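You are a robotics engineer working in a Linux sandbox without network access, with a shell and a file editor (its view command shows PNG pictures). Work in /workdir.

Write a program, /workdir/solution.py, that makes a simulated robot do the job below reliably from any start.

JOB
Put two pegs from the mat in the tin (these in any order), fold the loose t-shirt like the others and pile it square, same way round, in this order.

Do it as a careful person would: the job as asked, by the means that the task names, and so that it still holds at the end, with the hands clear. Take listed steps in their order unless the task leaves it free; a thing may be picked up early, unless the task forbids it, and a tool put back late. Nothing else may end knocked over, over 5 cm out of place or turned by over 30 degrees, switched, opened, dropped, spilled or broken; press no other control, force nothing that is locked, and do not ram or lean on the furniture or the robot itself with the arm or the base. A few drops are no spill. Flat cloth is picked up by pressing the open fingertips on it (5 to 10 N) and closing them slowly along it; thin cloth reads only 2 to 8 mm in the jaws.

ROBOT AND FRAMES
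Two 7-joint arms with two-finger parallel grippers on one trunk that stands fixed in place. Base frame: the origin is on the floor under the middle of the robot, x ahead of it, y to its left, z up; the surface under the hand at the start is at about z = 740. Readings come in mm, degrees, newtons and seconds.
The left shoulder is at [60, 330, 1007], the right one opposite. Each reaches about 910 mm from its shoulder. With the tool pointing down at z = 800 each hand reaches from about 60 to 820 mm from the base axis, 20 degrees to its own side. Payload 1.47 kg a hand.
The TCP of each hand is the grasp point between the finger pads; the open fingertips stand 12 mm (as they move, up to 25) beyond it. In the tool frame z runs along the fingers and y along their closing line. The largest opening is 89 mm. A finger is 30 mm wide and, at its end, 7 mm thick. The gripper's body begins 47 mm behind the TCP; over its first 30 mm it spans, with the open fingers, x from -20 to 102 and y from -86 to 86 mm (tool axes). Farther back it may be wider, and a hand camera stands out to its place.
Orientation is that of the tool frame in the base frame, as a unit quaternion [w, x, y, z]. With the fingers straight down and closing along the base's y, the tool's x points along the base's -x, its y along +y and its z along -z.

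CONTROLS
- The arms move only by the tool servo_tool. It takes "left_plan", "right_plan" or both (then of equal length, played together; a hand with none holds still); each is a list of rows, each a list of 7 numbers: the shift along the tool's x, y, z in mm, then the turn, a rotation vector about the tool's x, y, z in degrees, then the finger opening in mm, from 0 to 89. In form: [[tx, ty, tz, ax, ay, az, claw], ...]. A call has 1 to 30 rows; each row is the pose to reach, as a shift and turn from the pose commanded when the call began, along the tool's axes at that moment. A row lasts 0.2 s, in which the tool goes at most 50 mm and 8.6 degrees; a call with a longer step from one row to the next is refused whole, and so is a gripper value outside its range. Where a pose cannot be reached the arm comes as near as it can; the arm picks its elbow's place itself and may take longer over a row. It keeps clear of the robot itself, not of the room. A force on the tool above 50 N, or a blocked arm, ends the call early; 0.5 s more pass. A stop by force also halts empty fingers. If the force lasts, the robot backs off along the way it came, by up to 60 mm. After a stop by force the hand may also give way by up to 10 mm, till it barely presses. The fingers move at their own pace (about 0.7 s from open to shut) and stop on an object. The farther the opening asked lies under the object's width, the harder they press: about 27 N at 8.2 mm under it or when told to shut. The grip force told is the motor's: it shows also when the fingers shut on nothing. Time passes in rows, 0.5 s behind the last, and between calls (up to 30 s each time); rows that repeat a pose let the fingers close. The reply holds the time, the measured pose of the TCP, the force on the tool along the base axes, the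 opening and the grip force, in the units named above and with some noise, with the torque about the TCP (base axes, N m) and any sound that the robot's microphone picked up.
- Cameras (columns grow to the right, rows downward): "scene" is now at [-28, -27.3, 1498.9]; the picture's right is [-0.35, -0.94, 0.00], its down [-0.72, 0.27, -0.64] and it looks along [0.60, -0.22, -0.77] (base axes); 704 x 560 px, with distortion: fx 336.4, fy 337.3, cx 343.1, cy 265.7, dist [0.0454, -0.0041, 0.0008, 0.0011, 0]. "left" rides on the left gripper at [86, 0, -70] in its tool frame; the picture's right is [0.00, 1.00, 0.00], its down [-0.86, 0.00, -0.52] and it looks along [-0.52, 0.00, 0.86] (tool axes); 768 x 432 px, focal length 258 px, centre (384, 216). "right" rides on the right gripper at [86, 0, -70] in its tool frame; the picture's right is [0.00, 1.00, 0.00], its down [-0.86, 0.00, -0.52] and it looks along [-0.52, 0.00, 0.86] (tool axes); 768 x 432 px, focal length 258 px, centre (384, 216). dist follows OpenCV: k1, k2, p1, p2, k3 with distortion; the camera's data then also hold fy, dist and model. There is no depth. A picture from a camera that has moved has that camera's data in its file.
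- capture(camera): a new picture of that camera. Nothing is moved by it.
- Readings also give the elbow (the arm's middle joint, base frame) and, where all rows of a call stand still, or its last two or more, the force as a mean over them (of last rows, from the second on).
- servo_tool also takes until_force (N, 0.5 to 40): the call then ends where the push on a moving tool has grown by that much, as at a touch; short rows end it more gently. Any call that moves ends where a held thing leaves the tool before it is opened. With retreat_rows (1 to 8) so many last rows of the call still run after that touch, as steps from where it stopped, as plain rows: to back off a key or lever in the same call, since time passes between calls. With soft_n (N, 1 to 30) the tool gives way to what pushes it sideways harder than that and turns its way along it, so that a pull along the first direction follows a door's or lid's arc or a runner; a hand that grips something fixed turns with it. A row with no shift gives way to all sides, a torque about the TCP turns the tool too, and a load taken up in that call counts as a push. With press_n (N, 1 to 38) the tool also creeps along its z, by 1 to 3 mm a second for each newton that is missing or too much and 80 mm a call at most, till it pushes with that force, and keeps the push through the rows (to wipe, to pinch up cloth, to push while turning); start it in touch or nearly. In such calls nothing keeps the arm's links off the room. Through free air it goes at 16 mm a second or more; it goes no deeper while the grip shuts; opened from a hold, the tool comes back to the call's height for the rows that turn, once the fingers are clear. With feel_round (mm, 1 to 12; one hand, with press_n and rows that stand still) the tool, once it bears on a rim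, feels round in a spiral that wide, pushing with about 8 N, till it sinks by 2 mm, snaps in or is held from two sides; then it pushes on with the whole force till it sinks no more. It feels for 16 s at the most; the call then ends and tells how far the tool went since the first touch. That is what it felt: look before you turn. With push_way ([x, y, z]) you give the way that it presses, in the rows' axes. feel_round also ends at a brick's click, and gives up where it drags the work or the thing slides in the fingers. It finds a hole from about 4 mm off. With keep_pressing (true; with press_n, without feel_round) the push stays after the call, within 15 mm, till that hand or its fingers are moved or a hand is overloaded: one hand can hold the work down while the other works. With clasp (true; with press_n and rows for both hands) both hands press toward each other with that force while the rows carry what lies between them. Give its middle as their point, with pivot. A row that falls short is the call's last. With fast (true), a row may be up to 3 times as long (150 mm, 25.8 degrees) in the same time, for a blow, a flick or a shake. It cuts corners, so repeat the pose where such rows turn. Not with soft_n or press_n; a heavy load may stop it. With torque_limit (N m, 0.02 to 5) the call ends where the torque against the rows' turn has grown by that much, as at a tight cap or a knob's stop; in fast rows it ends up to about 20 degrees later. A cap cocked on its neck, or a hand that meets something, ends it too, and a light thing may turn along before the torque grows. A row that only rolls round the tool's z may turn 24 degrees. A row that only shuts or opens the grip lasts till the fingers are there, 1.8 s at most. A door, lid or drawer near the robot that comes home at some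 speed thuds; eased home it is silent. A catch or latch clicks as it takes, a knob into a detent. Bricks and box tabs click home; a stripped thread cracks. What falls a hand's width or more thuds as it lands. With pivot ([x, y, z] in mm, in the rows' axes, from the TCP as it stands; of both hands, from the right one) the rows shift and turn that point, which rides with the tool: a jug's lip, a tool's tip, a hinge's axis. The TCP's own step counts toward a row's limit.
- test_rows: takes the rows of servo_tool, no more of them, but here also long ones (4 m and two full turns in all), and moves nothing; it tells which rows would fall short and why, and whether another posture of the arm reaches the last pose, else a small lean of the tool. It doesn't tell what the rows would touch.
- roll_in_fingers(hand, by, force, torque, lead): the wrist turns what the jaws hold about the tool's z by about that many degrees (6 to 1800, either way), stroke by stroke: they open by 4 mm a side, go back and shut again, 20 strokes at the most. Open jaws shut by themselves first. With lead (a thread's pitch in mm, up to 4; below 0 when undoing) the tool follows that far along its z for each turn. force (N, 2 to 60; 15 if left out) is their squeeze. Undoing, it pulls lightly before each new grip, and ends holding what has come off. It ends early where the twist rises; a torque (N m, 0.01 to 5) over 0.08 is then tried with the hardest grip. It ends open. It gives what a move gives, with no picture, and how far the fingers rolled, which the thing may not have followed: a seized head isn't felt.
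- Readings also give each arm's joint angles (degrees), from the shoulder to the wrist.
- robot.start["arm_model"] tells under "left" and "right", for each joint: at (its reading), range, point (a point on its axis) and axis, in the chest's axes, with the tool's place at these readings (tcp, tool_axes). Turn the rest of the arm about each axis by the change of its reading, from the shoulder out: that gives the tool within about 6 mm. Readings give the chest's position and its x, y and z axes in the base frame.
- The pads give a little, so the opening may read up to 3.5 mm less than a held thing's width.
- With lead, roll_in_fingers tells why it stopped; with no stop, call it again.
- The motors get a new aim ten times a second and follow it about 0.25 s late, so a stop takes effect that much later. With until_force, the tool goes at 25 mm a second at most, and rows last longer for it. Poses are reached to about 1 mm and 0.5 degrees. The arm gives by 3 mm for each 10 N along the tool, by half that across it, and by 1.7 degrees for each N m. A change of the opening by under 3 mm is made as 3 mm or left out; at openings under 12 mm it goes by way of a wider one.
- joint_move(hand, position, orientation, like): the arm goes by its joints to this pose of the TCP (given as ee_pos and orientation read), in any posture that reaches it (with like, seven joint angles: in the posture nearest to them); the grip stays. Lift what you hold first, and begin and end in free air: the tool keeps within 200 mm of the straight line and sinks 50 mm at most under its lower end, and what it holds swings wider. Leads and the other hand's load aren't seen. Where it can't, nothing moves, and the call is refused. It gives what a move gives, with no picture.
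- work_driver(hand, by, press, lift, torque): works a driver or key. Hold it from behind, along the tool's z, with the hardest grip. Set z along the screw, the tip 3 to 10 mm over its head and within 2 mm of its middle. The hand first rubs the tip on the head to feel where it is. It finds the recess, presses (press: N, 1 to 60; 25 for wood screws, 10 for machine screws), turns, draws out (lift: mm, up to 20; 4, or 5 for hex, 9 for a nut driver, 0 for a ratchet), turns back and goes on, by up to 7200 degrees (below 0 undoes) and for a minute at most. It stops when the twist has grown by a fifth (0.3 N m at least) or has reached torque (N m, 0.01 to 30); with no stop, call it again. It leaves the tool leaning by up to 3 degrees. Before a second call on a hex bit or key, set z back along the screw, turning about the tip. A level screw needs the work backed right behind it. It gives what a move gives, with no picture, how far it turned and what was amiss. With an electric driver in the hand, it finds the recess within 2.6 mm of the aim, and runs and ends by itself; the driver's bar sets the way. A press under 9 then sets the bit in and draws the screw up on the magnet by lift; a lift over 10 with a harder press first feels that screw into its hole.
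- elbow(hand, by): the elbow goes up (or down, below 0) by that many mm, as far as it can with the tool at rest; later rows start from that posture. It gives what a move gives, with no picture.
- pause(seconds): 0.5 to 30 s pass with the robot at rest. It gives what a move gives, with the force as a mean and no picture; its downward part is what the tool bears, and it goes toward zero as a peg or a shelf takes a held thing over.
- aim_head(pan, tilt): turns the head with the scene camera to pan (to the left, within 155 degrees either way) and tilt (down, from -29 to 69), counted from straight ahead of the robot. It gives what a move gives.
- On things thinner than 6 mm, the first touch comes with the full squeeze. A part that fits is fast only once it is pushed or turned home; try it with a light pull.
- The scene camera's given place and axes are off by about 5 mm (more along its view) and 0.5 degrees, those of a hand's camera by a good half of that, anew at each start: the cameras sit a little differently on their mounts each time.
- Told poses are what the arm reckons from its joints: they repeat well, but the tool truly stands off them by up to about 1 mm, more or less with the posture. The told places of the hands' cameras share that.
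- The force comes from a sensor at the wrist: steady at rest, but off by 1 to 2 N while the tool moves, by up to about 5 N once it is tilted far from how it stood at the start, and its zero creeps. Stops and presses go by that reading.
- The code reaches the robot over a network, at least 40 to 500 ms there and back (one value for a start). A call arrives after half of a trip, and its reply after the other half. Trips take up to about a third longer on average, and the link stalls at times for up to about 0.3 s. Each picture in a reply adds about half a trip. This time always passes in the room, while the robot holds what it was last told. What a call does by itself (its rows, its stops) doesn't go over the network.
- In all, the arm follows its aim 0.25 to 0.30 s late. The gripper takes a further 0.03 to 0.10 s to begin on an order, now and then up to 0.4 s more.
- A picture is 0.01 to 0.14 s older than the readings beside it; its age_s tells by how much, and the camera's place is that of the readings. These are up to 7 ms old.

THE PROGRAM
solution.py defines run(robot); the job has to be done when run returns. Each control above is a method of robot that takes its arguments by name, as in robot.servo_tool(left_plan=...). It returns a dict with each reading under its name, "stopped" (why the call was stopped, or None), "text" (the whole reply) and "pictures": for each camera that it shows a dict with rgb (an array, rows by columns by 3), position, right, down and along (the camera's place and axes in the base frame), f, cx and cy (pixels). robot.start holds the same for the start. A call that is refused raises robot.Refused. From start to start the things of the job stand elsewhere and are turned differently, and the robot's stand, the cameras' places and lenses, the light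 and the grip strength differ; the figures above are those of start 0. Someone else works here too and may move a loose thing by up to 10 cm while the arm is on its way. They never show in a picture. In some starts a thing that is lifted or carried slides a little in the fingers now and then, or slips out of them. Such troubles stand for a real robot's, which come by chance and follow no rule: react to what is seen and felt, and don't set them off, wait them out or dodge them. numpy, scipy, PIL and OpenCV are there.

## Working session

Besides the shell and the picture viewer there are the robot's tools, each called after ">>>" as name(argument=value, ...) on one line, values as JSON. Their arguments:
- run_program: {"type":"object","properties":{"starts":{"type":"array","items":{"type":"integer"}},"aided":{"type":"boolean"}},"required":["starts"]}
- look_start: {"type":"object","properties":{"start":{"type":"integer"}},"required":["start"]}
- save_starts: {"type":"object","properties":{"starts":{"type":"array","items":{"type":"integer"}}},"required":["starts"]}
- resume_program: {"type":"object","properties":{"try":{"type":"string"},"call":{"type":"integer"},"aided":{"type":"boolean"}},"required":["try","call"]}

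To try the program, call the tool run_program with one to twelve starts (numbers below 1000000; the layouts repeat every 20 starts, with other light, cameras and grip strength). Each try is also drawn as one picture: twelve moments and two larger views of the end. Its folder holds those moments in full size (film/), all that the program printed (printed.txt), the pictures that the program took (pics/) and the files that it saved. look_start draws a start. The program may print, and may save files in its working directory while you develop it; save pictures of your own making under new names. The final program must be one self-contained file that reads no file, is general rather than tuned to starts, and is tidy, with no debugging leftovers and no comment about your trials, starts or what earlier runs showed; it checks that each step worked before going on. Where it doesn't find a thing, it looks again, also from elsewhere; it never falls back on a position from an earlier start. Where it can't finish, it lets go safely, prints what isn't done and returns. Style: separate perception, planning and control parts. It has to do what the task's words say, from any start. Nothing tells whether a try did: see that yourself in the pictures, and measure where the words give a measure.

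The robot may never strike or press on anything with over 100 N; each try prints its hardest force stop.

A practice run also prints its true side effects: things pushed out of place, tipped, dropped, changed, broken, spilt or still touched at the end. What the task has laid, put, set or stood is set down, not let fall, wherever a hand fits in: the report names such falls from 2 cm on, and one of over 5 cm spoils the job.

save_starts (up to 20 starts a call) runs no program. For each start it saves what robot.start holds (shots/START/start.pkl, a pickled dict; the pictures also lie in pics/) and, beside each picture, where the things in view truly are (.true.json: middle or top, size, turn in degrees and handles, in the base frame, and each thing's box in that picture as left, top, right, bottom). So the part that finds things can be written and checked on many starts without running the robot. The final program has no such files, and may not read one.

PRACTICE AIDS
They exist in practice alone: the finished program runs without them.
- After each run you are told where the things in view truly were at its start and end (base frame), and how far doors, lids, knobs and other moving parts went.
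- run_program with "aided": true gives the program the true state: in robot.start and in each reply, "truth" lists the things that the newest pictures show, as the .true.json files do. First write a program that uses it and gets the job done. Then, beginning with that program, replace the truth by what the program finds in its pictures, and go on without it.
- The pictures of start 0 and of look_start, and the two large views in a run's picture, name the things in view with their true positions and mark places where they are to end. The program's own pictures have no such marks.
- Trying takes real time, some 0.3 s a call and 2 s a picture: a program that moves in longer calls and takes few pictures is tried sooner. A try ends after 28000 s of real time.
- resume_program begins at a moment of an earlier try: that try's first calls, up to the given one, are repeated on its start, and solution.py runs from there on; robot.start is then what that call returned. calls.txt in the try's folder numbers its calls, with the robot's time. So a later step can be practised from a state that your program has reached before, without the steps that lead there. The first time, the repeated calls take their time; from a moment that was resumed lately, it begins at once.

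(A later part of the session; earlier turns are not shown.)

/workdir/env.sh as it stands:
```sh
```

```bash
cd /workdir; cat parts/5_*.py
```

```text
# ----------------------------------------------------------------------- job

LOOK_DOWN = (31.0, 0.0)
BOARD_PRESS, LIFT = 30.0, 60.0
OVERVIEW = dict(tcp=(380.0, -400.0, 1200.0), yaw=0.0, lean=LOOK_DOWN, claw=89.0)
PARKED = dict(tcp=(400.0, 90.0, 1000.0), yaw=-45.0, lean=(0.0, 0.0), claw=89.0)


def from_above(xy, height):
    """The goal at which a hand's camera looks straight down on a place from that height."""
    return dict(tcp=at(np.asarray(xy) - (38.0, 0.0), TABLE_Z + height - 104.0), yaw=0.0, lean=LOOK_DOWN, claw=89.0)


class Job:
    def __init__(self, robot):
        self.arms = Arms(robot)
        self.tin = None
        self.pile = None
        self.board = None
        self.home = None

    def obstacles(self):
        return [box for box in (self.tin, self.pile) if box is not None]

    def pinch(self, grips, **options):
        for hand, grip in grips.items():
            if not can_pinch(hand, grip, self.obstacles()):
                raise Mishap("the %s hand cannot get at the cloth" % hand)
        self.arms.pinch(grips, **options)

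    def get_ready(self):
        self.arms.swing_to("left", PARKED["tcp"], PARKED["yaw"], PARKED["lean"])
        self.arms.swing_to("right", OVERVIEW["tcp"], OVERVIEW["yaw"], OVERVIEW["lean"])

    def look_from(self, hand, goal, **others):
        goals = {hand: goal, **others}
        low = {h: self.arms.shifted(h, (0, 0, 880 - self.arms.position(h)[2])) for h in goals if self.arms.position(h)[2] < 840}
        self.arms.move(*([low] if low else []), goals, {"rows": 2}, fast=True)
        return self.arms.picture(hand)

    # ---- pegs

    def sort_pegs(self, picture):
        """The pegs in the tin and those outside it."""
        inside, outside = [], []
        for peg in find_pegs(picture) if self.tin else []:
            (inside if np.abs(self.tin.frame.local(peg.frame.origin)).max() < 55 else outside).append(peg)
        return inside, outside

    def put_pegs(self):
        stations = [((470, -30), 400), ((600, -150), 420), ((450, 100), 420), ((450, -200), 420)]
        station = 0
        for _ in range(14):
            try:
                picture = self.look_from("left", from_above(*stations[station % len(stations)]))
                self.tin = find_tin(picture) or self.tin
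                inside, outside = self.sort_pegs(picture)
                if len(inside) >= 2:
                    return True
                if not outside:
                    station += 1
                    continue
                self.lay_peg(self.take_peg(outside), [self.tin.frame.local(peg.frame.origin) for peg in inside])
            except Mishap as mishap:
                print("Trying a peg again:", mishap)
                self.arms.move({"left": self.arms.shifted("left", (0, 0, 0), claw=40)},
                               {"left": self.arms.shifted("left", (0, 0, 60))})
        return False

    def take_peg(self, pegs):
        """Takes the freest of the pegs, after a close look; returns the way from the fingers to its middle."""
        arms = self.arms

        def grip_on(peg):
            return peg_grip(peg, [self.tin] + [other for other in pegs if other is not peg])

        peg = max(pegs, key=lambda peg: grip_on(peg)[1] - peg.frame.origin[0] / 1000)
        for _ in range(5):
            yaw = jaw_yaw("left", peg.frame.origin, peg.frame.angle + 90)
            arms.move({"left": dict(tcp=at(peg.frame.origin, TABLE_Z + 105), yaw=yaw, claw=89)}, {"rows": 2}, fast=True)
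            _, pegs = self.sort_pegs(arms.picture("left"))
            if not pegs:
                raise Mishap("the peg is not where it was")
            aim = peg.frame
            peg = min(pegs, key=lambda seen: length(seen.frame.origin - aim.origin))
            if length(peg.frame.origin - aim.origin) < 15 and abs(wrap(peg.frame.angle - aim.angle, 180)) < 15:
                break
        spot = peg.frame.world(grip_on(peg)[0])
        yaw = jaw_yaw("left", spot, peg.frame.angle + 90, arms.yaw("left"))
        arms.move({"left": dict(tips=at(spot, TABLE_Z + 60), yaw=yaw, claw=36), "rows": 3},
                  {"left": dict(tips=at(spot, TABLE_Z + 30)), "rows": 2})
        arms.move({"left": dict(tips=at(spot, TABLE_Z - 3)), "rows": 7}, until_force=4)
        if arms.fingertips("left")[2] > TABLE_Z + 15:
            raise Mishap("a finger came down on something")
        arms.move({"left": arms.shifted("left", (0, 0, 4))}, {"left": dict(claw=0)})
        if not 9 < arms.gap("left") < 26:
            raise Mishap("the peg is not in the fingers")
        return (peg.frame.origin - spot) @ way(yaw)

    def lay_peg(self, ahead, taken):
        """Carries the peg low over the rim and sets it down beside those at the places `taken`."""
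        arms = self.arms
        height = TABLE_Z + TIN_RIM + 12
        arms.move({"left": dict(tips=at(arms.position("left"), height)), "rows": 2})
        for _ in range(4):
            tin = self.tin.frame
            yaw = jaw_yaw("left", tin.origin, tin.angle, arms.yaw("left"))
            spots = [(0.0, 19.0), (0.0, -19.0)]
            spot = tin.world(max(spots, key=lambda s: min((length(np.subtract(s, t)) for t in taken), default=0))) - ahead * way(yaw)
            arms.move({"left": dict(tips=at(spot, height), yaw=yaw), "rows": 4}, {"rows": 1})
            self.tin = find_tin(arms.picture("left")) or self.tin
            if length(self.tin.frame.origin - tin.origin) < 12:
                break
        arms.move({"left": dict(tips=at(spot, TABLE_Z + 4)), "rows": 11}, until_force=3)
        arms.move({"left": arms.shifted("left", (0, 0, 1), claw=32), "rows": 2}, {"rows": 1},
                  {"left": arms.shifted("left", (0, 0, 75))})

    # ---- pile and board

    def find_pile(self):
        """Measures the pile from two sides, which also gives its height, and the board under it."""
        guess = TABLE_Z + 45
        for goal in (OVERVIEW, from_above((500, -650), 520), from_above((500, -150), 520)):
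            first = self.look_from("right", goal, left=PARKED)
            self.tin = self.tin or find_tin(first)
            seen = find_folded(first, guess)
            if seen is None:
                continue
            second = self.look_from("right", from_above(seen[0].frame.origin - (40, 0), 460))
            close = find_folded(second, guess)
            self.board = close and find_board(second, close[0].frame)
            if self.board:
                top = crossing([np.asarray(p["position"]) for p in (first, second)], [seen[1], close[1]])[2]
                self.pile = Pile(*close[0], float(np.clip(top + 4, TABLE_Z + 45, TABLE_Z + 120)))
                self.home = self.board.frame
                return True
        return False

    def look_at_board(self, near):
        """Finds the board anew; the pile is taken to have gone with it."""
        for offset, height in (((-30, 0), 480), ((20, 60), 560), ((20, -60), 560)):
            picture = self.look_from("right", from_above(near.origin + offset, height), left=PARKED)
            board = find_board(picture, near)
            if board is not None:
                old, new, pile = self.board.frame, board.frame, self.pile.frame
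                self.pile = self.pile._replace(frame=Frame(new.world(old.local(pile.origin)), pile.angle + wrap(new.angle - old.angle)))
                self.board = board
                return picture
        raise Mishap("the board is not in sight")

    def slide_board(self, goal, within):
        """Presses the open fingertips on the board's near margin and draws it to the goal."""
        arms = self.arms
        for _ in range(5):
            start = self.board.frame
            if length(start.origin - goal.origin) < within and abs(wrap(start.angle - goal.angle)) < within / 4:
                return

            def on_margin(frame, z):
                return dict(tips=at(frame.world((-30, 2 - self.board.depth / 2)), z), yaw=frame.angle, lean=10 * frame.v, claw=89)

            low, route = TABLE_Z + BOARD_TOP + 6, board_route(start, goal)
            arms.move({"right": on_margin(start, low + 100)}, {"rows": 1}, fast=True)
            arms.move({"right": on_margin(start, low)}, {"rows": 1})
            legs = [{"right": on_margin(b, low), "rows": int(np.clip(length(b.origin - a.origin) / 28 + abs(b.angle - a.angle) / 6, 3, 13))}
                    for a, b in zip([start] + route, route)]
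            arms.press("right", BOARD_PRESS, {"rows": 3}, *legs, {"rows": 1})
            arms.move({"right": arms.shifted("right", at(-8 * goal.v, 90))})
            self.look_at_board(goal)
        raise Mishap("the board does not follow the hand")

    # ---- spreading

    def look_at_shirt(self, z=TABLE_Z + 4):
        for goal in (OVERVIEW, from_above((550, -650), 560), from_above((550, -150), 560)):
            view = View(self.look_from("right", goal, left=PARKED), z)
            found = cloth_blobs(view, self.pile)
            if found:
                return view, found[0]
        raise Mishap("the shirt is not in sight")

    def spread(self):
        """Gets the shirt to lie flat and face down with its collar toward the robot; returns its frame and outline."""
        by_hem, corner = False, None
        for attempt in range(14):
            try:
                view, mask = self.look_at_shirt()
                hem = find_hem(mask)
                if hem is not None and find_motif(view, mask) is None:
                    frame, error = fit_pattern(mask, BODY, [hem])
                    if error < 6.0 and frame.local(GRID[mask])[:, 1].min() < 35:
                        return frame, mask
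                grips = hem_grips(mask, hem, self.obstacles()) if hem is not None and not by_hem else None
                by_hem = grips is not None
                if by_hem:
                    self.lay_by_hem(grips)
                    continue
                grips, swing = sleeve_grips(view, mask, self.obstacles())
                if not grips or not can_pinch("right", grips["right"], self.obstacles()):
                    grips, swing = {"right": self.any_end(mask, corner, attempt)}, 0.0
                self.pinch(grips, anchored=False)
                if "left" not in grips:
                    self.take_lowest_corner()
                corner = self.lay_stretched(swing)
            except Mishap as mishap:
                print("Spreading the shirt again:", mishap)
                by_hem, corner = False, None
                self.put_cloth_down()
        raise Mishap("the shirt would not lie flat")

    def any_end(self, mask, corner, attempt):
        """A grip on the end that hung lowest last time, else on another loose end at each attempt."""
        grips = [tip_grip(tip, 14, 30) for tip in loose_ends(mask)] + [Grip(GRID[mask].mean(0), way(90), 40)]
        grips = [grip for grip in grips if can_pinch("right", grip, self.obstacles())]
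        if not grips:
            raise Mishap("no end of the shirt can be reached")
        if corner is not None:
            return min(grips, key=lambda grip: length(grip.spot - corner))
        return grips[attempt % min(len(grips), 3)]

    def take_lowest_corner(self):
        """Lets the shirt hang from the right hand, lays its lowest corner on the table and takes that with the left."""
        arms = self.arms
        arms.move({"right": dict(tips=arms.fingertips("right") + (0, 0, 140))},
                  {"right": dict(tcp=(420, -270, 1312), yaw=jaw_yaw("right", (420, -270), 0, arms.yaw("right")))})
        arms.move({"right": dict(tcp=(440, -270, 1280)), "rows": 2},
                  {"right": dict(tcp=(470, -550, 1005)), "left": dict(tcp=(430, -160, 960), yaw=-60, lean=25 * way(-60), claw=89)})
        found = [blob & (GRID[..., 1] > -480) for blob in cloth_blobs(View(arms.picture("left"), TABLE_Z + 4), self.pile)]
        if not found or not found[0].any():
            raise Mishap("the hanging end did not come to lie on the table")
        self.pinch({"left": tip_grip(farthest_tip(found[0], arms.position("right")[:2]), 17, 34)}, anchored=False)

    def abreast(self, x, line, z, span, rows=1):
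        """The leg that brings the fingertips of both hands to either side of the line y, but never into the pile."""
        places = {hand: np.array([x, line + SIDE[hand] * span / 2]) for hand in HANDS}
        return {**{hand: dict(tips=at(xy, z if gap_to(self.pile, xy) > 45 else max(z, self.pile.top + 20)))
                   for hand, xy in places.items()}, "rows": rows}

    def lay_stretched(self, swing):
        """Draws the shirt taut between the hands and lays it toward the robot; returns where the left hand let go."""
        arms, to = self.arms, self.abreast
        span = min(arms.span(), 420.0)
        line = lay_line(self.tin, self.pile, 225) - swing
        arms.move({hand: dict(tips=at(arms.fingertips(hand), max(arms.fingertips(hand)[2], 920))) for hand in HANDS},
                  to(480, line, 1130, span))
        arms.move(to(480, line, 1130, 580, 16), until_force=2)
        span = arms.span() - 15
        arms.move(to(480, line, 1130, span), to(660, line, 1110, span, 6), to(630, line, 1000, span, 3),
                  to(385, line, 790, span), to(320, line, 758, span, 2))
        corner = arms.fingertips("left")[:2]
        arms.let_go(HANDS)
        return corner

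    def lay_by_hem(self, grips):
        """Lifts the shirt by both ends of its hem, lowers it past the table's edge and draws it onto the table."""
        arms = self.arms
        self.pinch(grips)
        span = arms.span() + 4
        line = lay_line(self.tin, self.pile, 195)
        far = left_reach(line + span / 2, TABLE_Z + 28, 50)

        def to(x, z, rows=1):
            return self.abreast(x, line, z, span, rows)

        arms.move({hand: dict(tips=arms.fingertips(hand) + (-50, 0, 110)) for hand in HANDS},
                  to(400, 1150), to(300, 1235), to(235, 1235), {"rows": 2})
        arms.move(to(235, 1090), to(300, 1030, 2), to(far - 150, 850, 9), to(far, TABLE_Z + 28, 7))
        arms.let_go(HANDS)

    def put_cloth_down(self):
        """Lowers whatever cloth is still held onto the free middle of the table and opens the hands."""
        arms = self.arms
        keeper = next((hand for hand in reversed(HANDS) if arms.holds(hand)), None)
        for hand in HANDS:
            if hand != keeper:
                arms.move({hand: dict(claw=40)}, {hand: dict(tcp=at(arms.position(hand), max(arms.position(hand)[2], 860)))})
                arms.move({hand: PARKED if hand == "left" else from_above((500, -620), 460)}, fast=True)
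        if keeper:
            arms.move({keeper: dict(tips=at(arms.fingertips(keeper), 1000))}, {keeper: dict(tips=np.array([450, -340, 1260]))},
                      {keeper: dict(tips=np.array([490, -330, TABLE_Z + 80]))})
            arms.let_go([keeper])

    # ---- folding

    def fold_over(self, grip, crease):
        """Pinches an edge and lays it over on the other side of the crease."""
        arms = self.arms
        self.pinch({"right": grip})
        start = arms.fingertips("right")[:2]
        outward = -crease.u * np.sign(crease.u @ grip.inward)
        reach = max((start - crease.origin) @ outward, 8.0)

        def over(share, z, lean):
            return {"right": dict(tips=at(start - 2 * reach * share * outward, TABLE_Z + z), wish=lean * outward), "rows": 2}

        arms.move(over(0.17, 10 + 0.35 * reach, 0), over(0.5, 12 + 0.55 * reach, 10),
                  over(0.85, 18 + 0.3 * reach, 25), over(1.0, 20, 35))
        arms.let_go(["right"], 22)

    def fold_hem_ends(self, frame, mask):
        for side in (1, -1):
            self.fold_over(*hem_fold(mask, frame, side))
            self.arms.move({"right": self.arms.shifted("right", (0, 0, 20))})

    def fold_sides(self, frame, mask):
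        """Turns in the ends of the hem, then the sleeves, then whatever still stands out; returns frame and outline."""
        self.fold_hem_ends(frame, mask)
        for side in (1, -1):
            _, mask = self.look_at_shirt(TABLE_Z + 6)
            self.fold_over(side_fold(mask, frame, side, (30, 170), self.obstacles())[1], side_crease(frame, side))
        for _ in range(5):
            _, mask = self.look_at_shirt(TABLE_Z + 8)
            frame = fit_pattern(mask, STRIP, [frame]).frame
            folds = {side: side_fold(mask, frame, side, (0, 600), self.obstacles()) for side in (1, -1)}
            side = max(folds, key=lambda side: folds[side][0])
            if folds[side][0] < FOLD_HALF + 14:
                return frame, mask
            self.fold_over(folds[side][1], side_crease(frame, side))
        raise Mishap("the sides do not stay folded")

    def slide_cloth(self, spot, shift):
        """Presses the open fingertips on the folded cloth and slides it over the table."""
        arms = self.arms
        low = TABLE_Z + 22
        lean = reach_lean("right", at(spot + shift, TABLE_Z + 20))
        yaw = heading(lean) if length(lean) else 0.0
        arms.move({"right": dict(tips=at(spot, low + 70), yaw=yaw, lean=lean, claw=89)}, {"rows": 1}, fast=True)
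        arms.move({"right": dict(tips=at(spot, low), lean=lean)})
        arms.press("right", 5, {"rows": 5}, {"right": dict(tips=at(spot + shift, low), lean=lean), "rows": 11}, {"rows": 1})
        arms.move({"right": dict(tips=at(spot + shift, low + 70))})

    def fold_in_half(self, frame, mask):
        """Takes both shoulders, tows the hem into the left hand's reach and lays the collar over onto it."""
        arms = self.arms
        short = TABLE_NEAR + 8 - frame.world([(FOLD_HALF, 27), (-FOLD_HALF, 27)])[:, 0].min()
        if short > 0:
            self.slide_cloth(frame.world((0, HEM_END[1] - 35)), (short + 10) * frame.v)
            _, mask = self.look_at_shirt(TABLE_Z + 8)
            frame = fit_pattern(mask, STRIP, [Frame(frame.world((0, short + 10)), frame.angle)]).frame
        u, v = frame.local(GRID[mask]).T
        hem = np.percentile(v[np.abs(u) < 80], 99.7)
        grips = {hand: corner_grip(mask & ON_TABLE, SIDE[hand] * frame.u - frame.v, 15, 26.0) for hand in HANDS}
        grips = {hand: grip._replace(lean=-20 * SIDE[hand] * across(grip.inward)) for hand, grip in grips.items()}
        self.pinch(grips, prefer={hand: SIDE[hand] * 45 for hand in HANDS})
        held = {hand: frame.local(arms.fingertips(hand)[:2]) for hand in HANDS}
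        travel = hem + 6 - 2 * np.mean([place[1] for place in held.values()])
        end = frame.world(held["left"] + (0, travel))
        tow = max(end[0] - left_reach(end[1], TABLE_Z + 30, 45), 0.0)

        def to(shift, z, rows=1):
            return {**{hand: dict(tips=at(frame.world(held[hand] + (SIDE[hand] * 4, shift - tow)), TABLE_Z + z), wish=(0, -20 * SIDE[hand]))
                       for hand in HANDS}, "rows": rows}

        arms.move(to(tow * 0.8, 20), to(0, 22, 3))
        arms.move(*(to(travel * (1 - math.cos(turn)) / 2, 27 + 90 * math.sin(turn)) for turn in np.linspace(0, math.pi, 16)[1:]))
        arms.let_go(HANDS, 22)

    # ---- piling

    def look_at_pack(self):
        """The folded shirt's box and outline."""
        view, mask = self.look_at_shirt(TABLE_Z + 12)
        return bulk_box(GRID[mask], 0.0), mask

    def pile_up(self):
        """Brings the pile within reach of both hands, lays the folded shirt on it and puts it back."""
        pack, _ = self.look_at_pack()
        fold = pack.frame.world((0, -pack.depth / 2))
        self.slide_cloth(pack.frame.world((0, pack.depth / 2 - 60)), PACK_STATION - fold)
        self.slide_board(BOARD_STATION, 24)
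        self.lay_on_pile(*self.look_at_pack())
        self.look_at_board(self.board.frame)
        self.slide_board(self.home, 8)

    def lay_on_pile(self, pack, mask):
        """Takes the folded shirt by both ends of its fold and draws it toward the robot onto the pile."""
        arms, frame = self.arms, pack.frame
        inward = {hand: unit(frame.v - SIDE[hand] * frame.u) for hand in HANDS}
        self.pinch({hand: tip_grip((outermost(mask, -inward[hand]), inward[hand]), 18, 44.0) for hand in HANDS},
                   surface=TABLE_Z + 8, anchored=False)
        held = {hand: frame.local(arms.fingertips(hand)[:2]) for hand in HANDS}
        turn = wrap(self.board.frame.angle - frame.angle)
        yaws = {hand: arms.yaw(hand) + turn for hand in HANDS}
        pile, top = Frame(self.pile.frame.origin, self.board.frame.angle), self.pile.top

        def to(place, ahead, z, rows, lean):
            return {**{hand: dict(tips=at(place.world(held[hand] + (2 * SIDE[hand], ahead)), z), wish=lean * inward[hand], yaw=yaws[hand])
                       for hand in HANDS}, "rows": rows}

        arms.move(to(frame, 0, TABLE_Z + 50, 2, 10), to(frame, -20, top + LIFT, 4, 20))
        arms.move(to(pile, 130, top + LIFT, 7, 25), to(pile, 30, top + 35, 5, 40), to(pile, 0, top + 16, 3, 45), {"rows": 1})
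        arms.let_go(HANDS, 40)

    def run(self):
        self.get_ready()
        if not self.put_pegs():
            print("Not done: the pegs are not both in the tin.")
        self.find_pile()
        self.fold_in_half(*self.fold_sides(*self.spread()))
        self.pile_up()


def run(robot):
    Job(robot).run()
```

```bash
cd /workdir; cat dev/spy.py; cat env.sh; ls dev tmp runs; for s in 6 12 7; do echo == $s; cat runs/012_start$s/log.txt | cut -c1-260; done
```

```text
"""dev wrapper: logs calls, saves pictures with truth"""
import os,sys,time,json,traceback,builtins
import numpy as np
from PIL import Image
class Spy:
    def __init__(s,robot,core,scene=True,limit=4000):
        s.r=robot;s.start=robot.start;s.Refused=robot.Refused;s.core=core;s.t0=time.time();s.f=open('log.txt','a',buffering=1)
        s.n=0;s.calls=0;s.last=robot.start;s.truth=None;s.things={};s.scene=scene;s.limit=limit;s.see(robot.start)
        d=os.getcwd();s.id=int(d.split('start')[-1].split('_')[0]) if 'start' in d else 0
        core.print=lambda *a:s.log('PRINT',*a)
    def see(s,r):
        for t in r.get('truth') or []:
            if t['name']=='green t-shirt': s.truth=t
        s.all=r.get('truth')
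    def log(s,*a): print(f'[{time.time()-s.t0:.0f}|{s.last["time"]}|c{s.calls}]',*a,file=s.f)
    def where(s):
        st=[f for f in traceback.extract_stack() if f.filename.endswith('core.py')]
        names=[f.name for f in st if f.name not in('move','picture','run','look_from')]
        return '.'.join(names[-2:])
    def brief(s,r,hands):
        o=[]
        for h in hands:
            o.append(f"{h[0]} {np.round(r[h+'_ee_pos']).astype(int).tolist()} gap {r[h+'_finger_gap']} F {r[h+'_ft_force']} q {[round(q) for q in r[h+'_joint angles']]};".replace(', ',','))
        return o+[(r['stopped'] or '')[:90]]+[l[:170] for l in r['text'].split('\n') if 'reach' in l or 'sound' in l or 'heard' in l]
    def servo_tool(s,**k):
        if time.time()-s.t0>s.limit: raise TimeoutError
        r=s.last=s.r.servo_tool(**k);s.calls+=1;s.see(r);hs=[h for h in('left','right') if h+'_plan' in k]
        s.log(s.where(),len(k[hs[0]+'_plan']),*[a for a in k if 'plan' not in a and a!='push_way'],*s.brief(r,hs))
        if s.scene and 'peg' not in s.where() and 'press_n' not in k and any(k[h+'_plan'][-1][6]==0 for h in hs): s.capture(camera='scene')
        return r
    def joint_move(s,**k):
        r=s.last=s.r.joint_move(**k);s.calls+=1;s.log('joint',*s.brief(r,[k['hand']]));return r
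    def capture(s,camera):
        r=s.r.capture(camera=camera);s.calls+=1;s.see(r);s.n+=1;p=r['pictures'][camera];tag=s.where().split('.')
        tag=tag[-1] if tag[-1] not in('look_at_shirt','let_go','pinch') else tag[0]
        name=f'{camera[0]}{s.n:03d}_{tag}'
        Image.fromarray(p['rgb']).save(name+'.png',compress_level=1)
        json.dump({**{k:(v.tolist() if hasattr(v,'tolist') else v) for k,v in p.items() if k!='rgb'},'truth':s.truth,'all':s.all,'call':s.calls},open(name+'.json','w'))
        t=s.truth
        if camera!='scene': s.log('  pic',name,*([np.array(t['own_corners']+[t['neck']]).astype(int).tolist(),t['lies_open'],t['top_z']] if t else []))
        return r
    def __getattr__(s,n): return getattr(s.r,n)
    def watch(s,*names):
        def show(v):
            if isinstance(v,s.core.Frame): return f'F({v.origin[0]:.0f},{v.origin[1]:.0f},{v.angle:.1f})'
            if isinstance(v,np.ndarray): return 'mask' if v.size>9 else str(v.round(1).tolist())
            if isinstance(v,dict): return '{'+','.join(f'{a}:{show(b)}' for a,b in v.items())+'}'
            if isinstance(v,(tuple,list)): return '('+','.join(show(a) for a in v)+')'
            return f'{v:.1f}' if isinstance(v,(float,np.floating)) else str(v)
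        s.show=show
        for n in names:
            def wrap(f,n=n):
                def g(*a,**k):
                    v=f(*a,**k);s.log('  =',n,show(v));return v
                return g
            if hasattr(s.core,n): setattr(s.core,n,wrap(getattr(s.core,n)))
def main(robot,fn,**k):
    sys.path.insert(0,'/workdir/dev')
    import core
    spy=Spy(robot,core,**k)
    spy.watch('find_tin','find_pegs','find_folded','find_flank','find_hem','find_board','sleeve_grips','hem_grips','left_reach','is_face_up','lay_line','crossing','side_fold')
    try: fn(spy,core)
    except BaseException: spy.log(traceback.format_exc());print(traceback.format_exc()[-200:])
    spy.log('END')
dev:
__pycache__
base.py
build.sh
core.py
dry.py
ed.py
ex.py
fake.py
geo.py
lib.py
mont.py
spy.py
strip.py
tops.py

runs:
002_start1
003_start0
004_start0
004_start1
004_start10
004_start11
004_start12
004_start16
004_start17
004_start19
004_start2
004_start3
004_start4
004_start5
005_start0
005_start1
005_start10
005_start11
005_start2
005_start3
005_start4
005_start5
005_start6
005_start7
005_start8
005_start9
006_start1
006_start2
006_start4
006_start9
007_start0
007_start1
007_start10
007_start11
007_start2
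007_start3
007_start4
007_start5
007_start6
007_start7
007_start8
007_start9
008_start10
008_start11
008_start12
008_start13
008_start14
008_start15
008_start16
008_start17
008_start18
008_start19
008_start8
008_start9
009_start8
010_start11
011_start12
011_start13
011_start16
012_start0
012_start12
012_start13
012_start14
012_start6
012_start7

tmp:
chk.py
col.py
d1.py
d2.py
e1.py
e2.py
heap.py
hem.py
lay.py
lay2.py
len.py
parts_007
parts_v3
start1
t1.py
t2.py
z.py
== 6
[4|4.0|c1] joint l [400,90,1000] gap 88.8 F [-0.2,-0.2,0.1] q [36,-11,0,124,0,68,-10]; 
[8|7.3|c2] joint r [380,-400,1200] gap 88.8 F [0.0,-0.4,-0.3] q [-19,-48,0,129,10,70,-20]; 
[11|8.7|c3] find_pile 3 fast l [400,89,1000] gap 88.8 F [-0.1,0.1,-0.2] q [36,-11,0,124,0,68,-10]; r [380,-400,1200] gap 88.8 F [0.1,-0.2,-0.2] q [-19,-49,0,129,10,70,-20]; 
[12|8.7|c4]   pic r001_find_pile [[587, -389, 742], [511, -408, 741], [490, -287, 741], [567, -458, 743], [415, -332, 741]] 0.17 867.0
[12|8.7|c4]   = find_tin (F(604,-52,5.7),139.1,131.1)
[12|8.7|c4]   = find_folded ((F(561,-819,-0.2),222.9,227.0),[542.2, -822.0, 785.0])
[15|11.2|c5] find_pile 6 fast r [483,-820,1100] gap 88.8 F [0.0,-0.3,-0.3] q [-30,23,-37,77,43,72,-72]; 
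[17|11.2|c6]   pic r002_find_pile [[587, -389, 742], [511, -408, 741], [490, -287, 741], [567, -458, 743], [415, -332, 741]] 0.17 867.0
[17|11.2|c6]   = find_folded ((F(566,-825,-0.1),206.3,228.6),[544.0, -820.0, 785.0])
[17|11.2|c6]   = find_board (F(574,-822,1.5),253.0,314.2)
[17|11.2|c6]   = crossing [542.8, -820.3, 786.9]
[17|11.2|c6] TRUE (F(566,-825,-0.1),206.3,228.6,790.9) [('folde', [568.0, -831.0, 779.0], -87.0), ('folde', [578.0, -825.0, 758.0], -89.0), ('cream', [574.0, -828.0, 744.0], -88.0)]
[19|13.2|c7] slide_board 3 fast r [418,-854,864] gap 88.8 F [-0.8,0.1,-0.3] q [-30,40,-38,87,38,60,-81]; 
[23|14.8|c8] slide_board 4 r [417,-856,767] gap 88.8 F [-0.2,-0.1,-0.2] q [-34,48,-32,88,43,51,-85]; 
[31|17.9|c9] slide_board.press 12 press_n r [323,-670,755] gap 89.8 F [-0.2,-9.2,34.3] q [-20,17,-30,142,51,20,-94]; 
[34|19.1|c10] slide_board 2 r [313,-659,825] gap 88.8 F [0.1,0.0,0.1] q [-11,1,-44,144,17,30,-69]; 
[36|20.9|c11] slide_board.look_at_board 5 fast l [400,90,1000] gap 88.8 F [-0.2,-0.2,-0.3] q [36,-11,0,124,0,68,-10]; r [406,-626,1117] gap 88.8 F [-0.2,-0.1,-0.4] q [-9,-27,-34,123,7,56,-46]; 
[38|20.9|c12]   pic r003_look_at_board [[587, -389, 742], [511, -408, 741], [490, -287, 741], [567, -458, 743], [415, -332, 741]] 0.17 867.0
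[38|20.9|c12]   = find_board (F(488,-647,-3.7),253.4,313.6)
[40|22.7|c13] slide_board 3 fast r [329,-666,865] gap 88.8 F [-0.1,0.0,0.0] q [-10,-3,-44,140,10,37,-58]; 
[42|24.3|c14] slide_board 4 r [331,-668,766] gap 88.8 F [-0.1,-0.1,-0.3] q [-16,17,-35,140,42,25,-84]; 
[48|26.4|c15] slide_board.press 7 press_n r [324,-662,757] gap 90.4 F [2.1,-1.2,27.0] q [-19,16,-31,142,48,21,-92]; 
[50|27.9|c16] slide_board 2 r [312,-657,832] gap 88.8 F [-0.1,0.2,0.1] q [-11,-1,-44,145,15,31,-67]; stopped in row 2 (right hand): the held thing left the tool; the commanded pose is now the
[50|27.9|c16] Traceback (most recent call last):
  File "/workdir/dev/spy.py", line 62, in main
    try: fn(spy,core)
         ~~^^^^^^^^^^
  File "solution.py", line 9, in exp
    job.slide_board(Frame((475,-625),0),24);rep()
    ~~~~~~~~~~~~~~~^^^^^^^^^^^^^^^^^^^^^^^^
  File "/workdir/dev/core.py", line 913, in slide_board
    arms.move({"right": arms.shifted("right", at(-8 * goal.v, 90))})
    ~~~~~~~~~^^^^^^^^^^^^^^^^^^^^^^^^^^^^^^^^^^^^^^^^^^^^^^^^^^^^^^^
  File "/workdir/dev/core.py", line 675, in move
    raise Mishap(stopped or "a pose was out of reach")
core.Mishap: stopped in row 2 (right hand): the held thing left the tool; the commanded pose is now the measured one

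[50|27.9|c16] END
== 12
[5|4.2|c1] joint l [400,90,1000] gap 88.9 F [0.1,0.2,0.0] q [35,-11,0,124,0,68,-10]; 
[9|7.4|c2] joint r [380,-400,1200] gap 88.9 F [-0.3,0.1,0.0] q [-19,-48,0,129,10,71,-20]; 
[12|8.7|c3] find_pile 3 fast l [400,90,1000] gap 88.9 F [-0.1,0.0,-0.2] q [35,-11,0,124,0,68,-10]; r [379,-400,1199] gap 88.9 F [-0.2,0.3,0.3] q [-19,-49,0,129,10,71,-20]; 
[13|8.7|c4]   pic r001_find_pile [[444, -360, 742], [519, -342, 741], [541, -463, 741], [463, -292, 743], [615, -418, 741]] 0.17 867.0
[13|8.7|c4]   = find_tin (F(548,-25,9.7),136.4,124.1)
[13|8.7|c4]   = find_folded ((F(520,-805,14.8),222.6,231.3),[501.2, -813.6, 785.0])
[16|11.0|c5] find_pile 5 fast r [441,-805,1096] gap 88.9 F [-0.3,-0.2,0.3] q [-25,16,-42,87,42,71,-75]; 
[17|11.0|c6]   pic r002_find_pile [[444, -360, 742], [519, -342, 741], [541, -463, 741], [463, -292, 743], [615, -418, 741]] 0.17 867.0
[17|11.0|c6]   = find_folded ((F(520,-820,14.1),208.4,228.7),[499.6, -820.1, 785.0])
[17|11.0|c6]   = find_board (F(526,-815,14.9),250.6,310.4)
[17|11.0|c6]   = crossing [501.2, -820.2, 776.9]
[17|11.0|c6] TRUE (F(520,-820,14.1),208.4,228.7,785.0) [('folde', [520.0, -820.0, 779.0], -74.0), ('folde', [530.0, -807.0, 758.0], -77.0), ('cream', [525.0, -816.0, 744.0], -75.0)]
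[20|13.1|c7] slide_board 3 fast r [385,-886,867] gap 88.9 F [0.1,-0.3,0.1] q [-36,44,-39,80,40,67,-98]; 
[23|14.6|c8] slide_board 4 r [384,-884,765] gap 88.9 F [0.2,0.0,-0.1] q [-38,52,-33,83,44,56,-102]; 
[31|18.0|c9] slide_board.press 13 press_n r [324,-670,758] gap 89.1 F [0.6,-10.1,32.8] q [-14,18,-35,141,50,22,-94]; 
[34|19.2|c10] slide_board 2 r [313,-660,829] gap 88.9 F [0.2,0.2,-0.1] q [-5,0,-50,144,16,31,-69]; 
[37|20.9|c11] slide_board.look_at_board 5 fast l [401,90,1000] gap 88.9 F [0.3,0.1,-0.2] q [35,-11,0,123,0,68,-10]; r [407,-625,1117] gap 88.9 F [0.1,-0.3,0.0] q [-5,-28,-37,123,5,56,-43]; 
[38|20.9|c12]   pic r003_look_at_board [[444, -360, 742], [519, -342, 741], [541, -463, 741], [463, -292, 743], [615, -418, 741]] 0.17 867.0
[38|20.9|c12]   = find_board (F(476,-631,1.6),250.8,310.4)
[38|20.9|c12] TRUE (F(469,-634,0.8),208.4,228.7,785.0) [('folde', [469.0, -634.0, 779.0], -87.0), ('folde', [479.0, -628.0, 758.0], -90.0), ('cream', [474.0, -631.0, 744.0], -89.0)]
[40|22.6|c13] slide_board 3 fast r [322,-665,866] gap 88.9 F [0.4,-0.2,0.0] q [-4,-5,-51,140,8,37,-63]; 
[42|24.2|c14] slide_board 4 r [322,-665,765] gap 88.9 F [0.2,-0.1,0.1] q [-10,17,-41,140,45,28,-92]; 
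[49|27.5|c15] slide_board.press 13 press_n r [384,-886,759] gap 90.0 F [-3.9,7.7,27.5] q [-41,52,-31,82,43,56,-101]; 
[52|28.6|c16] slide_board 2 r [376,-885,830] gap 88.9 F [0.0,-0.3,0.0] q [-39,44,-33,84,38,61,-99]; 
[54|30.3|c17] slide_board.look_at_board 5 fast l [400,90,1000] gap 88.9 F [0.0,-0.1,0.0] q [35,-11,0,124,0,68,-10]; r [459,-815,1116] gap 88.9 F [0.2,-0.2,0.3] q [-31,20,-36,78,41,75,-72]; 
[55|30.3|c18]   pic r004_look_at_board [[444, -360, 742], [519, -342, 741], [541, -463, 741], [463, -292, 743], [615, -418, 741]] 0.17 867.0
[55|30.3|c18]   = find_board (F(525,-810,18.1),250.6,310.6)
[57|32.2|c19] slide_board 3 fast r [387,-886,867] gap 88.9 F [0.2,-0.2,0.3] q [-40,44,-34,78,36,67,-99]; 
[58|33.8|c20] slide_board 4 r [386,-888,764] gap 88.9 F [0.2,-0.3,0.1] q [-40,52,-32,81,42,57,-104]; 
[64|35.9|c21] slide_board.press 7 press_n r [385,-888,760] gap 89.5 F [-3.1,6.9,28.2] q [-40,53,-31,81,43,56,-102]; 
[66|37.2|c22] slide_board 2 r [376,-885,829] gap 88.9 F [0.0,-0.3,0.1] q [-39,45,-34,83,38,61,-99]; 
[69|38.9|c23] slide_board.look_at_board 5 fast l [400,90,1000] gap 88.9 F [-0.1,0.1,-0.2] q [35,-11,0,124,0,68,-10]; r [459,-816,1117] gap 88.9 F [-0.1,-0.2,0.0] q [-30,20,-38,78,42,75,-73]; 
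[71|38.9|c24]   pic r005_look_at_board [[444, -360, 742], [519, -342, 741], [541, -463, 741], [463, -292, 743], [615, -418, 741]] 0.17 867.0
[71|38.9|c24]   = find_board (F(525,-810,18.2),250.8,310.2)
[73|40.8|c25] slide_board 3 fast r [388,-886,865] gap 88.9 F [0.3,0.0,0.4] q [-38,44,-36,78,37,67,-100]; 
[75|42.4|c26] slide_board 4 r [387,-886,765] gap 88.9 F [0.2,0.0,0.1] q [-41,52,-31,81,41,57,-103]; 
[81|44.5|c27] slide_board.press 7 press_n r [385,-888,760] gap 90.0 F [-3.1,7.4,28.6] q [-41,53,-30,81,42,56,-101]; 
[84|45.8|c28] slide_board 2 r [376,-886,829] gap 88.9 F [0.0,-0.3,0.2] q [-40,45,-33,83,38,61,-98]; 
[88|47.5|c29] slide_board.look_at_board 5 fast l [400,90,1000] gap 88.9 F [0.1,0.3,0.0] q [35,-11,0,124,0,68,-10]; r [458,-816,1115] gap 88.9 F [0.2,0.0,0.2] q [-31,20,-38,78,42,75,-73]; 
[89|47.5|c30]   pic r006_look_at_board [[444, -360, 742], [519, -342, 741], [541, -463, 741], [463, -292, 743], [615, -418, 741]] 0.17 867.0
[89|47.5|c30]   = find_board (F(526,-811,18.4),250.5,309.9)
[92|50.0|c31] slide_board 3 fast r [388,-889,865] gap 88.9 F [0.1,0.0,0.0] q [-41,44,-33,77,35,67,-99]; 
[96|52.3|c32] slide_board 4 r [387,-889,767] gap 88.9 F [0.2,-0.3,0.2] q [-41,52,-30,80,40,57,-103]; 
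[101|54.5|c33] slide_board.press 7 press_n r [386,-889,760] gap 90.0 F [-4.0,5.8,29.3] q [-42,52,-30,81,42,55,-102]; 
[104|55.8|c34] slide_board 2 r [378,-886,828] gap 88.9 F [0.1,-0.4,0.2] q [-40,45,-32,83,37,61,-98]; 
[106|57.5|c35] slide_board.look_at_board 5 fast l [400,90,999] gap 88.9 F [0.2,-0.4,-0.1] q [35,-12,0,124,0,67,-10]; r [458,-814,1116] gap 88.9 F [-0.1,-0.2,0.1] q [-31,19,-36,80,40,74,-72]; 
[107|57.5|c36]   pic r007_look_at_board [[444, -360, 742], [519, -342, 741], [541, -463, 741], [463, -292, 743], [615, -418, 741]] 0.17 867.0
[108|57.5|c36]   = find_board (F(525,-810,17.7),250.4,310.9)
[111|60.0|c37] slide_board 3 fast r [386,-884,864] gap 88.9 F [0.1,-0.5,0.1] q [-40,44,-34,79,36,67,-99]; 
[114|62.2|c38] slide_board 3 r [385,-886,767] gap 88.9 F [0.0,-0.3,0.2] q [-41,51,-30,82,40,56,-102]; 
[118|64.3|c39] slide_board.press 7 press_n r [384,-888,760] gap 89.5 F [-5.0,6.8,29.6] q [-42,52,-29,81,40,56,-101]; 
[120|65.4|c40] slide_board 2 r [377,-885,828] gap 88.9 F [0.0,-0.2,0.5] q [-40,44,-31,83,36,60,-98]; 
[122|67.2|c41] slide_board.look_at_board 5 fast l [400,90,1000] gap 88.9 F [0.0,-0.1,-0.6] q [35,-11,0,123,0,68,-10]; r [458,-817,1117] gap 88.9 F [-0.1,0.3,0.5] q [-33,20,-35,78,41,75,-72]; 
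[124|67.2|c42]   pic r008_look_at_board [[444, -360, 742], [519, -342, 741], [541, -463, 741], [463, -292, 743], [615, -418, 741]] 0.17 867.0
[124|67.2|c42]   = find_board (F(525,-811,17.8),250.6,310.8)
[124|67.2|c42] Traceback (most recent call last):
  File "/workdir/dev/spy.py", line 62, in main
    try: fn(spy,core)
         ~~^^^^^^^^^^
  File "solution.py", line 10, in exp
    job.slide_board(job.home,8);rep()
    ~~~~~~~~~~~~~~~^^^^^^^^^^^^
  File "/workdir/dev/core.py", line 915, in slide_board
    raise Mishap("the board does not follow the hand")
core.Mishap: the board does not follow the hand

[124|67.2|c42] END
== 7
[5|4.1|c1] joint l [400,90,1000] gap 88.8 F [-0.2,0.1,-0.2] q [34,-11,1,124,0,68,-10]; 
[10|8.5|c2] joint r [380,-400,1200] gap 88.8 F [0.6,0.8,-0.7] q [-19,-49,0,129,10,70,-20]; 
[13|9.8|c3] find_pile 3 fast l [400,90,1001] gap 88.8 F [0.0,0.2,-0.5] q [34,-11,1,123,0,68,-10]; r [380,-400,1200] gap 88.8 F [0.5,0.8,-0.9] q [-19,-49,0,129,10,70,-20]; 
[14|9.8|c4]   pic r001_find_pile [[587, -390, 742], [511, -408, 741], [489, -287, 741], [567, -458, 743], [415, -332, 741]] 0.17 867.0
[14|9.8|c4]   = find_tin (F(594,20,8.3),141.3,128.1)
[15|9.8|c4]   = find_folded ((F(491,-752,-23.8),213.9,225.7),[474.0, -744.2, 785.0])
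[18|11.9|c5] find_pile 5 fast r [416,-752,1096] gap 88.8 F [0.7,0.8,-1.0] q [-12,1,-48,103,31,63,-71]; 
[19|11.9|c6]   pic r002_find_pile [[587, -390, 742], [511, -408, 741], [489, -287, 741], [567, -458, 743], [415, -332, 741]] 0.17 867.0
[19|11.9|c6]   = find_folded ((F(489,-761,-23.5),202.7,224.6),[470.9, -746.9, 785.0])
[19|11.9|c6]   = find_board (F(497,-760,-23.1),248.5,308.5)
[19|11.9|c6]   = crossing [472.7, -746.7, 781.4]
[19|11.9|c6] TRUE (F(489,-761,-23.5),202.7,224.6,785.4) [('folde', [492.0, -762.0, 779.0], -112.0), ('folde', [502.0, -759.0, 758.0], -115.0), ('cream', [498.0, -762.0, 744.0], -113.0)]
[22|13.7|c7] slide_board 3 fast r [343,-728,866] gap 88.8 F [0.5,0.1,-0.1] q [-12,9,-45,129,20,37,-48]; 
[25|15.2|c8] slide_board 4 r [343,-727,765] gap 88.8 F [0.3,-0.2,-0.2] q [-22,24,-32,130,42,26,-65]; 
[33|18.5|c9] slide_board.press 13 press_n r [324,-662,742] gap 90.8 F [0.4,-3.0,21.7] q [-28,18,-21,142,46,18,-91]; 
[35|19.6|c10] slide_board 2 r [313,-657,820] gap 89.2 F [0.1,0.4,-0.1] q [-21,2,-33,145,19,29,-70]; 
[38|21.2|c11] slide_board.look_at_board 5 fast l [400,90,1000] gap 88.8 F [0.0,0.3,-0.1] q [34,-12,1,124,0,67,-10]; r [407,-625,1117] gap 88.8 F [0.7,0.9,-0.7] q [-17,-24,-27,123,12,57,-49]; 
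[39|21.2|c12]   pic r003_look_at_board [[587, -390, 742], [511, -408, 741], [489, -287, 741], [567, -458, 743], [415, -332, 741]] 0.17 867.0
[40|21.2|c12]   = find_board (F(492,-713,-35.9),248.6,308.6)
[41|23.1|c13] slide_board 4 fast r [351,-646,865] gap 88.8 F [0.7,-0.1,0.0] q [-27,-5,-21,144,1,31,-13]; 
[43|24.6|c14] slide_board 4 r [349,-647,766] gap 88.8 F [0.3,-0.4,-0.1] q [-29,12,-16,145,21,14,-29]; 
[50|27.9|c15] slide_board.press 13 press_n r [327,-662,743] gap 90.8 F [4.3,-0.9,23.1] q [-52,16,2,143,29,14,-79]; 
[52|29.1|c16] slide_board 2 r [313,-658,819] gap 88.8 F [0.6,-0.1,0.2] q [-50,2,-5,144,17,29,-70]; 
[54|30.8|c17] slide_board.look_at_board 5 fast l [400,90,1000] gap 88.8 F [-0.2,0.2,-0.2] q [34,-11,1,123,0,68,-10]; r [407,-624,1116] gap 88.8 F [0.8,0.5,-0.8] q [-45,-21,-4,122,25,60,-59]; 
[56|30.8|c18]   pic r004_look_at_board [[587, -390, 742], [511, -408, 741], [489, -287, 741], [567, -458, 743], [415, -332, 741]] 0.17 867.0
[56|30.8|c18]   = find_board (F(493,-710,-35.8),248.5,308.3)
[58|32.6|c19] slide_board 4 fast r [352,-644,866] gap 88.8 F [0.7,0.1,0.3] q [-53,-5,5,144,5,31,-16]; 
[60|34.1|c20] slide_board 4 r [349,-644,765] gap 88.8 F [0.7,-0.1,0.2] q [-52,12,5,146,5,12,-17]; 
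[69|37.4|c21] slide_board.press 13 press_n r [326,-662,743] gap 90.8 F [4.1,-2.5,20.3] q [-75,17,21,145,7,12,-62]; 
[72|38.5|c22] slide_board 2 r [314,-658,820] gap 89.2 F [0.4,0.2,0.1] q [-80,2,26,144,15,29,-68]; 
[75|40.2|c23] slide_board.look_at_board 5 fast l [400,91,1000] gap 88.8 F [-0.2,0.0,0.0] q [34,-12,1,124,1,67,-10]; r [407,-625,1117] gap 88.8 F [1.0,0.9,-0.7] q [-75,-22,20,121,36,65,-67]; 
[76|40.2|c24]   pic r005_look_at_board [[587, -390, 742], [511, -408, 741], [489, -287, 741], [567, -458, 743], [415, -332, 741]] 0.17 867.0
[76|40.2|c24]   = find_board (F(498,-712,-35.0),248.9,308.7)
[79|42.0|c25] slide_board 4 fast r [354,-648,866] gap 88.8 F [0.6,-0.2,0.1] q [-86,-5,38,143,10,32,-21]; 
[81|43.5|c26] slide_board 4 r [354,-648,766] gap 88.8 F [0.7,-0.2,-0.1] q [-80,14,29,145,-16,14,-1]; 
[91|46.8|c27] slide_board.press 13 press_n r [325,-662,742] gap 91.2 F [3.9,-1.7,19.7] q [-97,22,38,144,-24,13,-39]; 
[94|48.0|c28] slide_board 2 r [313,-658,821] gap 88.8 F [0.5,0.3,-0.2] q [-126,4,72,145,9,28,-63]; 
[97|49.9|c29] slide_board.look_at_board 5 fast l [399,90,1000] gap 88.8 F [0.1,0.1,0.0] q [34,-12,1,124,0,68,-10]; r [406,-627,1117] gap 88.8 F [0.9,0.9,-1.1] q [-107,-30,42,119,50,76,-76]; 
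[99|49.9|c30]   pic r006_look_at_board [[587, -390, 742], [511, -408, 741], [489, -287, 741], [567, -458, 743], [415, -332, 741]] 0.17 867.0
[99|49.9|c30]   = find_board (F(501,-716,-35.0),248.8,308.7)
[101|51.8|c31] slide_board 4 fast r [357,-652,865] gap 88.8 F [0.3,-0.3,-0.2] q [-133,-27,84,139,46,43,-47]; 
[104|53.3|c32] slide_board 4 r [356,-653,766] gap 88.8 F [0.8,-0.4,-0.1] q [-161,-30,118,138,62,30,-58]; 
[113|57.0|c33] slide_board.press 15 press_n r [324,-664,740] gap 90.8 F [1.2,-6.1,26.0] q [-173,-32,124,138,71,33,-107]; 
[115|58.2|c34] slide_board 2 r [313,-657,817] gap 88.8 F [0.6,-0.1,-0.3] q [-149,-27,95,141,55,44,-96]; 
[117|59.9|c35] slide_board.look_at_board 5 fast l [401,90,1000] gap 88.8 F [-0.4,0.1,-0.1] q [34,-11,1,124,0,68,-10]; r [408,-626,1116] gap 88.8 F [1.4,1.0,-0.5] q [-118,-36,48,119,56,81,-80]; 
[118|59.9|c36]   pic r007_look_at_board [[587, -390, 742], [511, -408, 741], [489, -287, 741], [567, -458, 743], [415, -332, 741]] 0.17 867.0
[118|59.9|c36]   = find_board (F(496,-706,-34.9),248.6,308.8)
[118|59.9|c36] Traceback (most recent call last):
  File "/workdir/dev/spy.py", line 62, in main
    try: fn(spy,core)
         ~~^^^^^^^^^^
  File "solution.py", line 9, in exp
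    job.slide_board(Frame((475,-625),0),24);rep()
    ~~~~~~~~~~~~~~~^^^^^^^^^^^^^^^^^^^^^^^^
  File "/workdir/dev/core.py", line 915, in slide_board
    raise Mishap("the board does not follow the hand")
core.Mishap: the board does not follow the hand

[118|59.9|c36] END
```

```bash
cd /workdir; for s in 0 13 14; do echo == $s; grep -E "press|find_board|TRUE|Mishap" runs/012_start$s/log.txt | cut -c1-200 | head -14; done; ls runs/012_start7 runs/012_start7/film
```

```text
== 0
[17|11.5|c6]   = find_board (F(553,-731,10.5),250.9,312.0)
[17|11.5|c6] TRUE (F(545,-735,9.4),205.2,227.5,789.3) [('folde', [546.0, -733.0, 779.0], -78.0), ('folde', [557.0, -720.0, 758.0], -81.0), ('cream', [551.0, -729.0, 744.0], -80.0)]
[31|17.8|c9] slide_board.press 12 press_n r [321,-665,757] gap 89.9 F [0.6,-7.6,19.4] q [-19,16,-31,142,48,21,-92]; 
[38|20.6|c12]   = find_board (F(486,-640,-0.5),250.4,310.7)
[38|20.6|c12] TRUE (F(477,-643,-1.6),205.2,227.5,789.3) [('folde', [479.0, -642.0, 779.0], -89.0), ('folde', [487.0, -638.0, 758.0], -92.0), ('cream', [484.0, -639.0, 744.0], -90.0)]
[48|26.7|c15] slide_board.press 12 press_n r [405,-790,759] gap 90.4 F [-4.4,4.9,19.4] q [-30,39,-29,104,41,44,-94]; 
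    raise Mishap(stopped or "a pose was out of reach")
core.Mishap: stopped in row 2 (right hand): the held thing left the tool; the commanded pose is now the measured one
== 13
[19|12.2|c6]   = find_board (F(567,-763,-1.3),249.5,309.9)
[19|12.2|c6] TRUE (F(559,-766,0.0),204.1,226.5,785.7) [('folde', [565.0, -767.0, 779.0], -90.0), ('folde', [574.0, -764.0, 758.0], -92.0), ('cream', [571.0, -765.0, 744.0], -91.0)]
[30|19.0|c9] slide_board.press 11 press_n r [324,-670,752] gap 89.2 F [0.9,-13.4,23.9] q [-21,18,-28,141,47,19,-92]; 
[37|22.1|c12]   = find_board (F(566,-762,-0.9),249.0,309.6)
[47|28.9|c15] slide_board.press 11 press_n r [324,-670,752] gap 89.6 F [1.8,-15.0,24.0] q [-20,18,-30,141,48,21,-92]; 
[53|32.0|c18]   = find_board (F(566,-762,-0.9),248.9,309.8)
[61|39.0|c21] slide_board.press 11 press_n r [325,-668,752] gap 89.6 F [3.3,-13.3,18.5] q [-17,18,-32,141,49,21,-93]; 
[68|42.1|c24]   = find_board (F(567,-762,-0.9),248.5,308.9)
[81|49.2|c27] slide_board.press 11 press_n r [325,-668,752] gap 89.6 F [0.2,-11.8,24.3] q [-14,19,-35,141,51,21,-95]; 
[88|52.2|c30]   = find_board (F(567,-764,-0.9),249.7,309.9)
[100|59.1|c33] slide_board.press 11 press_n r [325,-670,752] gap 89.6 F [2.6,-14.8,22.6] q [-10,20,-39,140,53,23,-96]; 
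[106|62.1|c36]   = find_board (F(567,-764,-0.9),249.7,309.9)
    raise Mishap("the board does not follow the hand")
core.Mishap: the board does not follow the hand
== 14
[16|11.7|c6]   = find_board (F(492,-771,-17.4),248.5,308.4)
[16|11.7|c6] TRUE (F(483,-773,-18.4),203.9,225.3,785.0) [('folde', [489.0, -776.0, 779.0], -106.0), ('folde', [498.0, -777.0, 758.0], -109.0), ('cream', [495.0, -775.0, 744.0], -107.0)]
[30|18.8|c9] slide_board.press 12 press_n r [325,-665,735] gap 90.4 F [1.2,-6.5,22.2] q [-24,20,-25,140,51,19,-95]; 
[38|21.8|c12]   = find_board (F(491,-689,-30.0),248.4,308.4)
[51|28.7|c15] slide_board.press 11 press_n r [327,-663,742] gap 90.7 F [5.1,-1.6,23.9] q [-42,17,-7,143,36,15,-83]; 
[59|31.8|c18]   = find_board (F(487,-686,-29.0),248.3,308.5)
[71|38.6|c21] slide_board.press 11 press_n r [327,-663,742] gap 90.7 F [3.3,-1.9,24.1] q [-60,16,9,144,22,13,-73]; 
[79|41.7|c24]   = find_board (F(491,-683,-28.1),248.4,309.0)
[93|48.4|c27] slide_board.press 10 press_n r [327,-662,743] gap 90.7 F [5.6,-1.2,21.8] q [-80,18,26,144,0,12,-57]; 
[101|51.6|c30]   = find_board (F(491,-682,-27.9),248.2,308.2)
[113|58.2|c33] slide_board.press 10 press_n r [326,-661,743] gap 90.7 F [4.1,-1.1,20.5] q [-101,23,42,144,-27,14,-37]; 
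[120|61.9|c36]   = find_board (F(497,-685,-26.9),248.0,308.2)
    raise Mishap("the board does not follow the hand")
core.Mishap: the board does not follow the hand
runs/012_start7:
calls.txt
film
film.png
log.txt
pics
printed.txt
r001_find_pile.json
r001_find_pile.png
r002_find_pile.json
r002_find_pile.png
r003_look_at_board.json
r003_look_at_board.png
r004_look_at_board.json
r004_look_at_board.png
r005_look_at_board.json
r005_look_at_board.png
r006_look_at_board.json
r006_look_at_board.png
r007_look_at_board.json
r007_look_at_board.png
solution.py

runs/012_start7/film:
00_0s.png
01_8s.png
02_14s.png
03_20s.png
04_25s.png
05_31s.png
06_31s.png
07_37s.png
08_44s.png
09_50s.png
10_57s.png
11_60s.png
```

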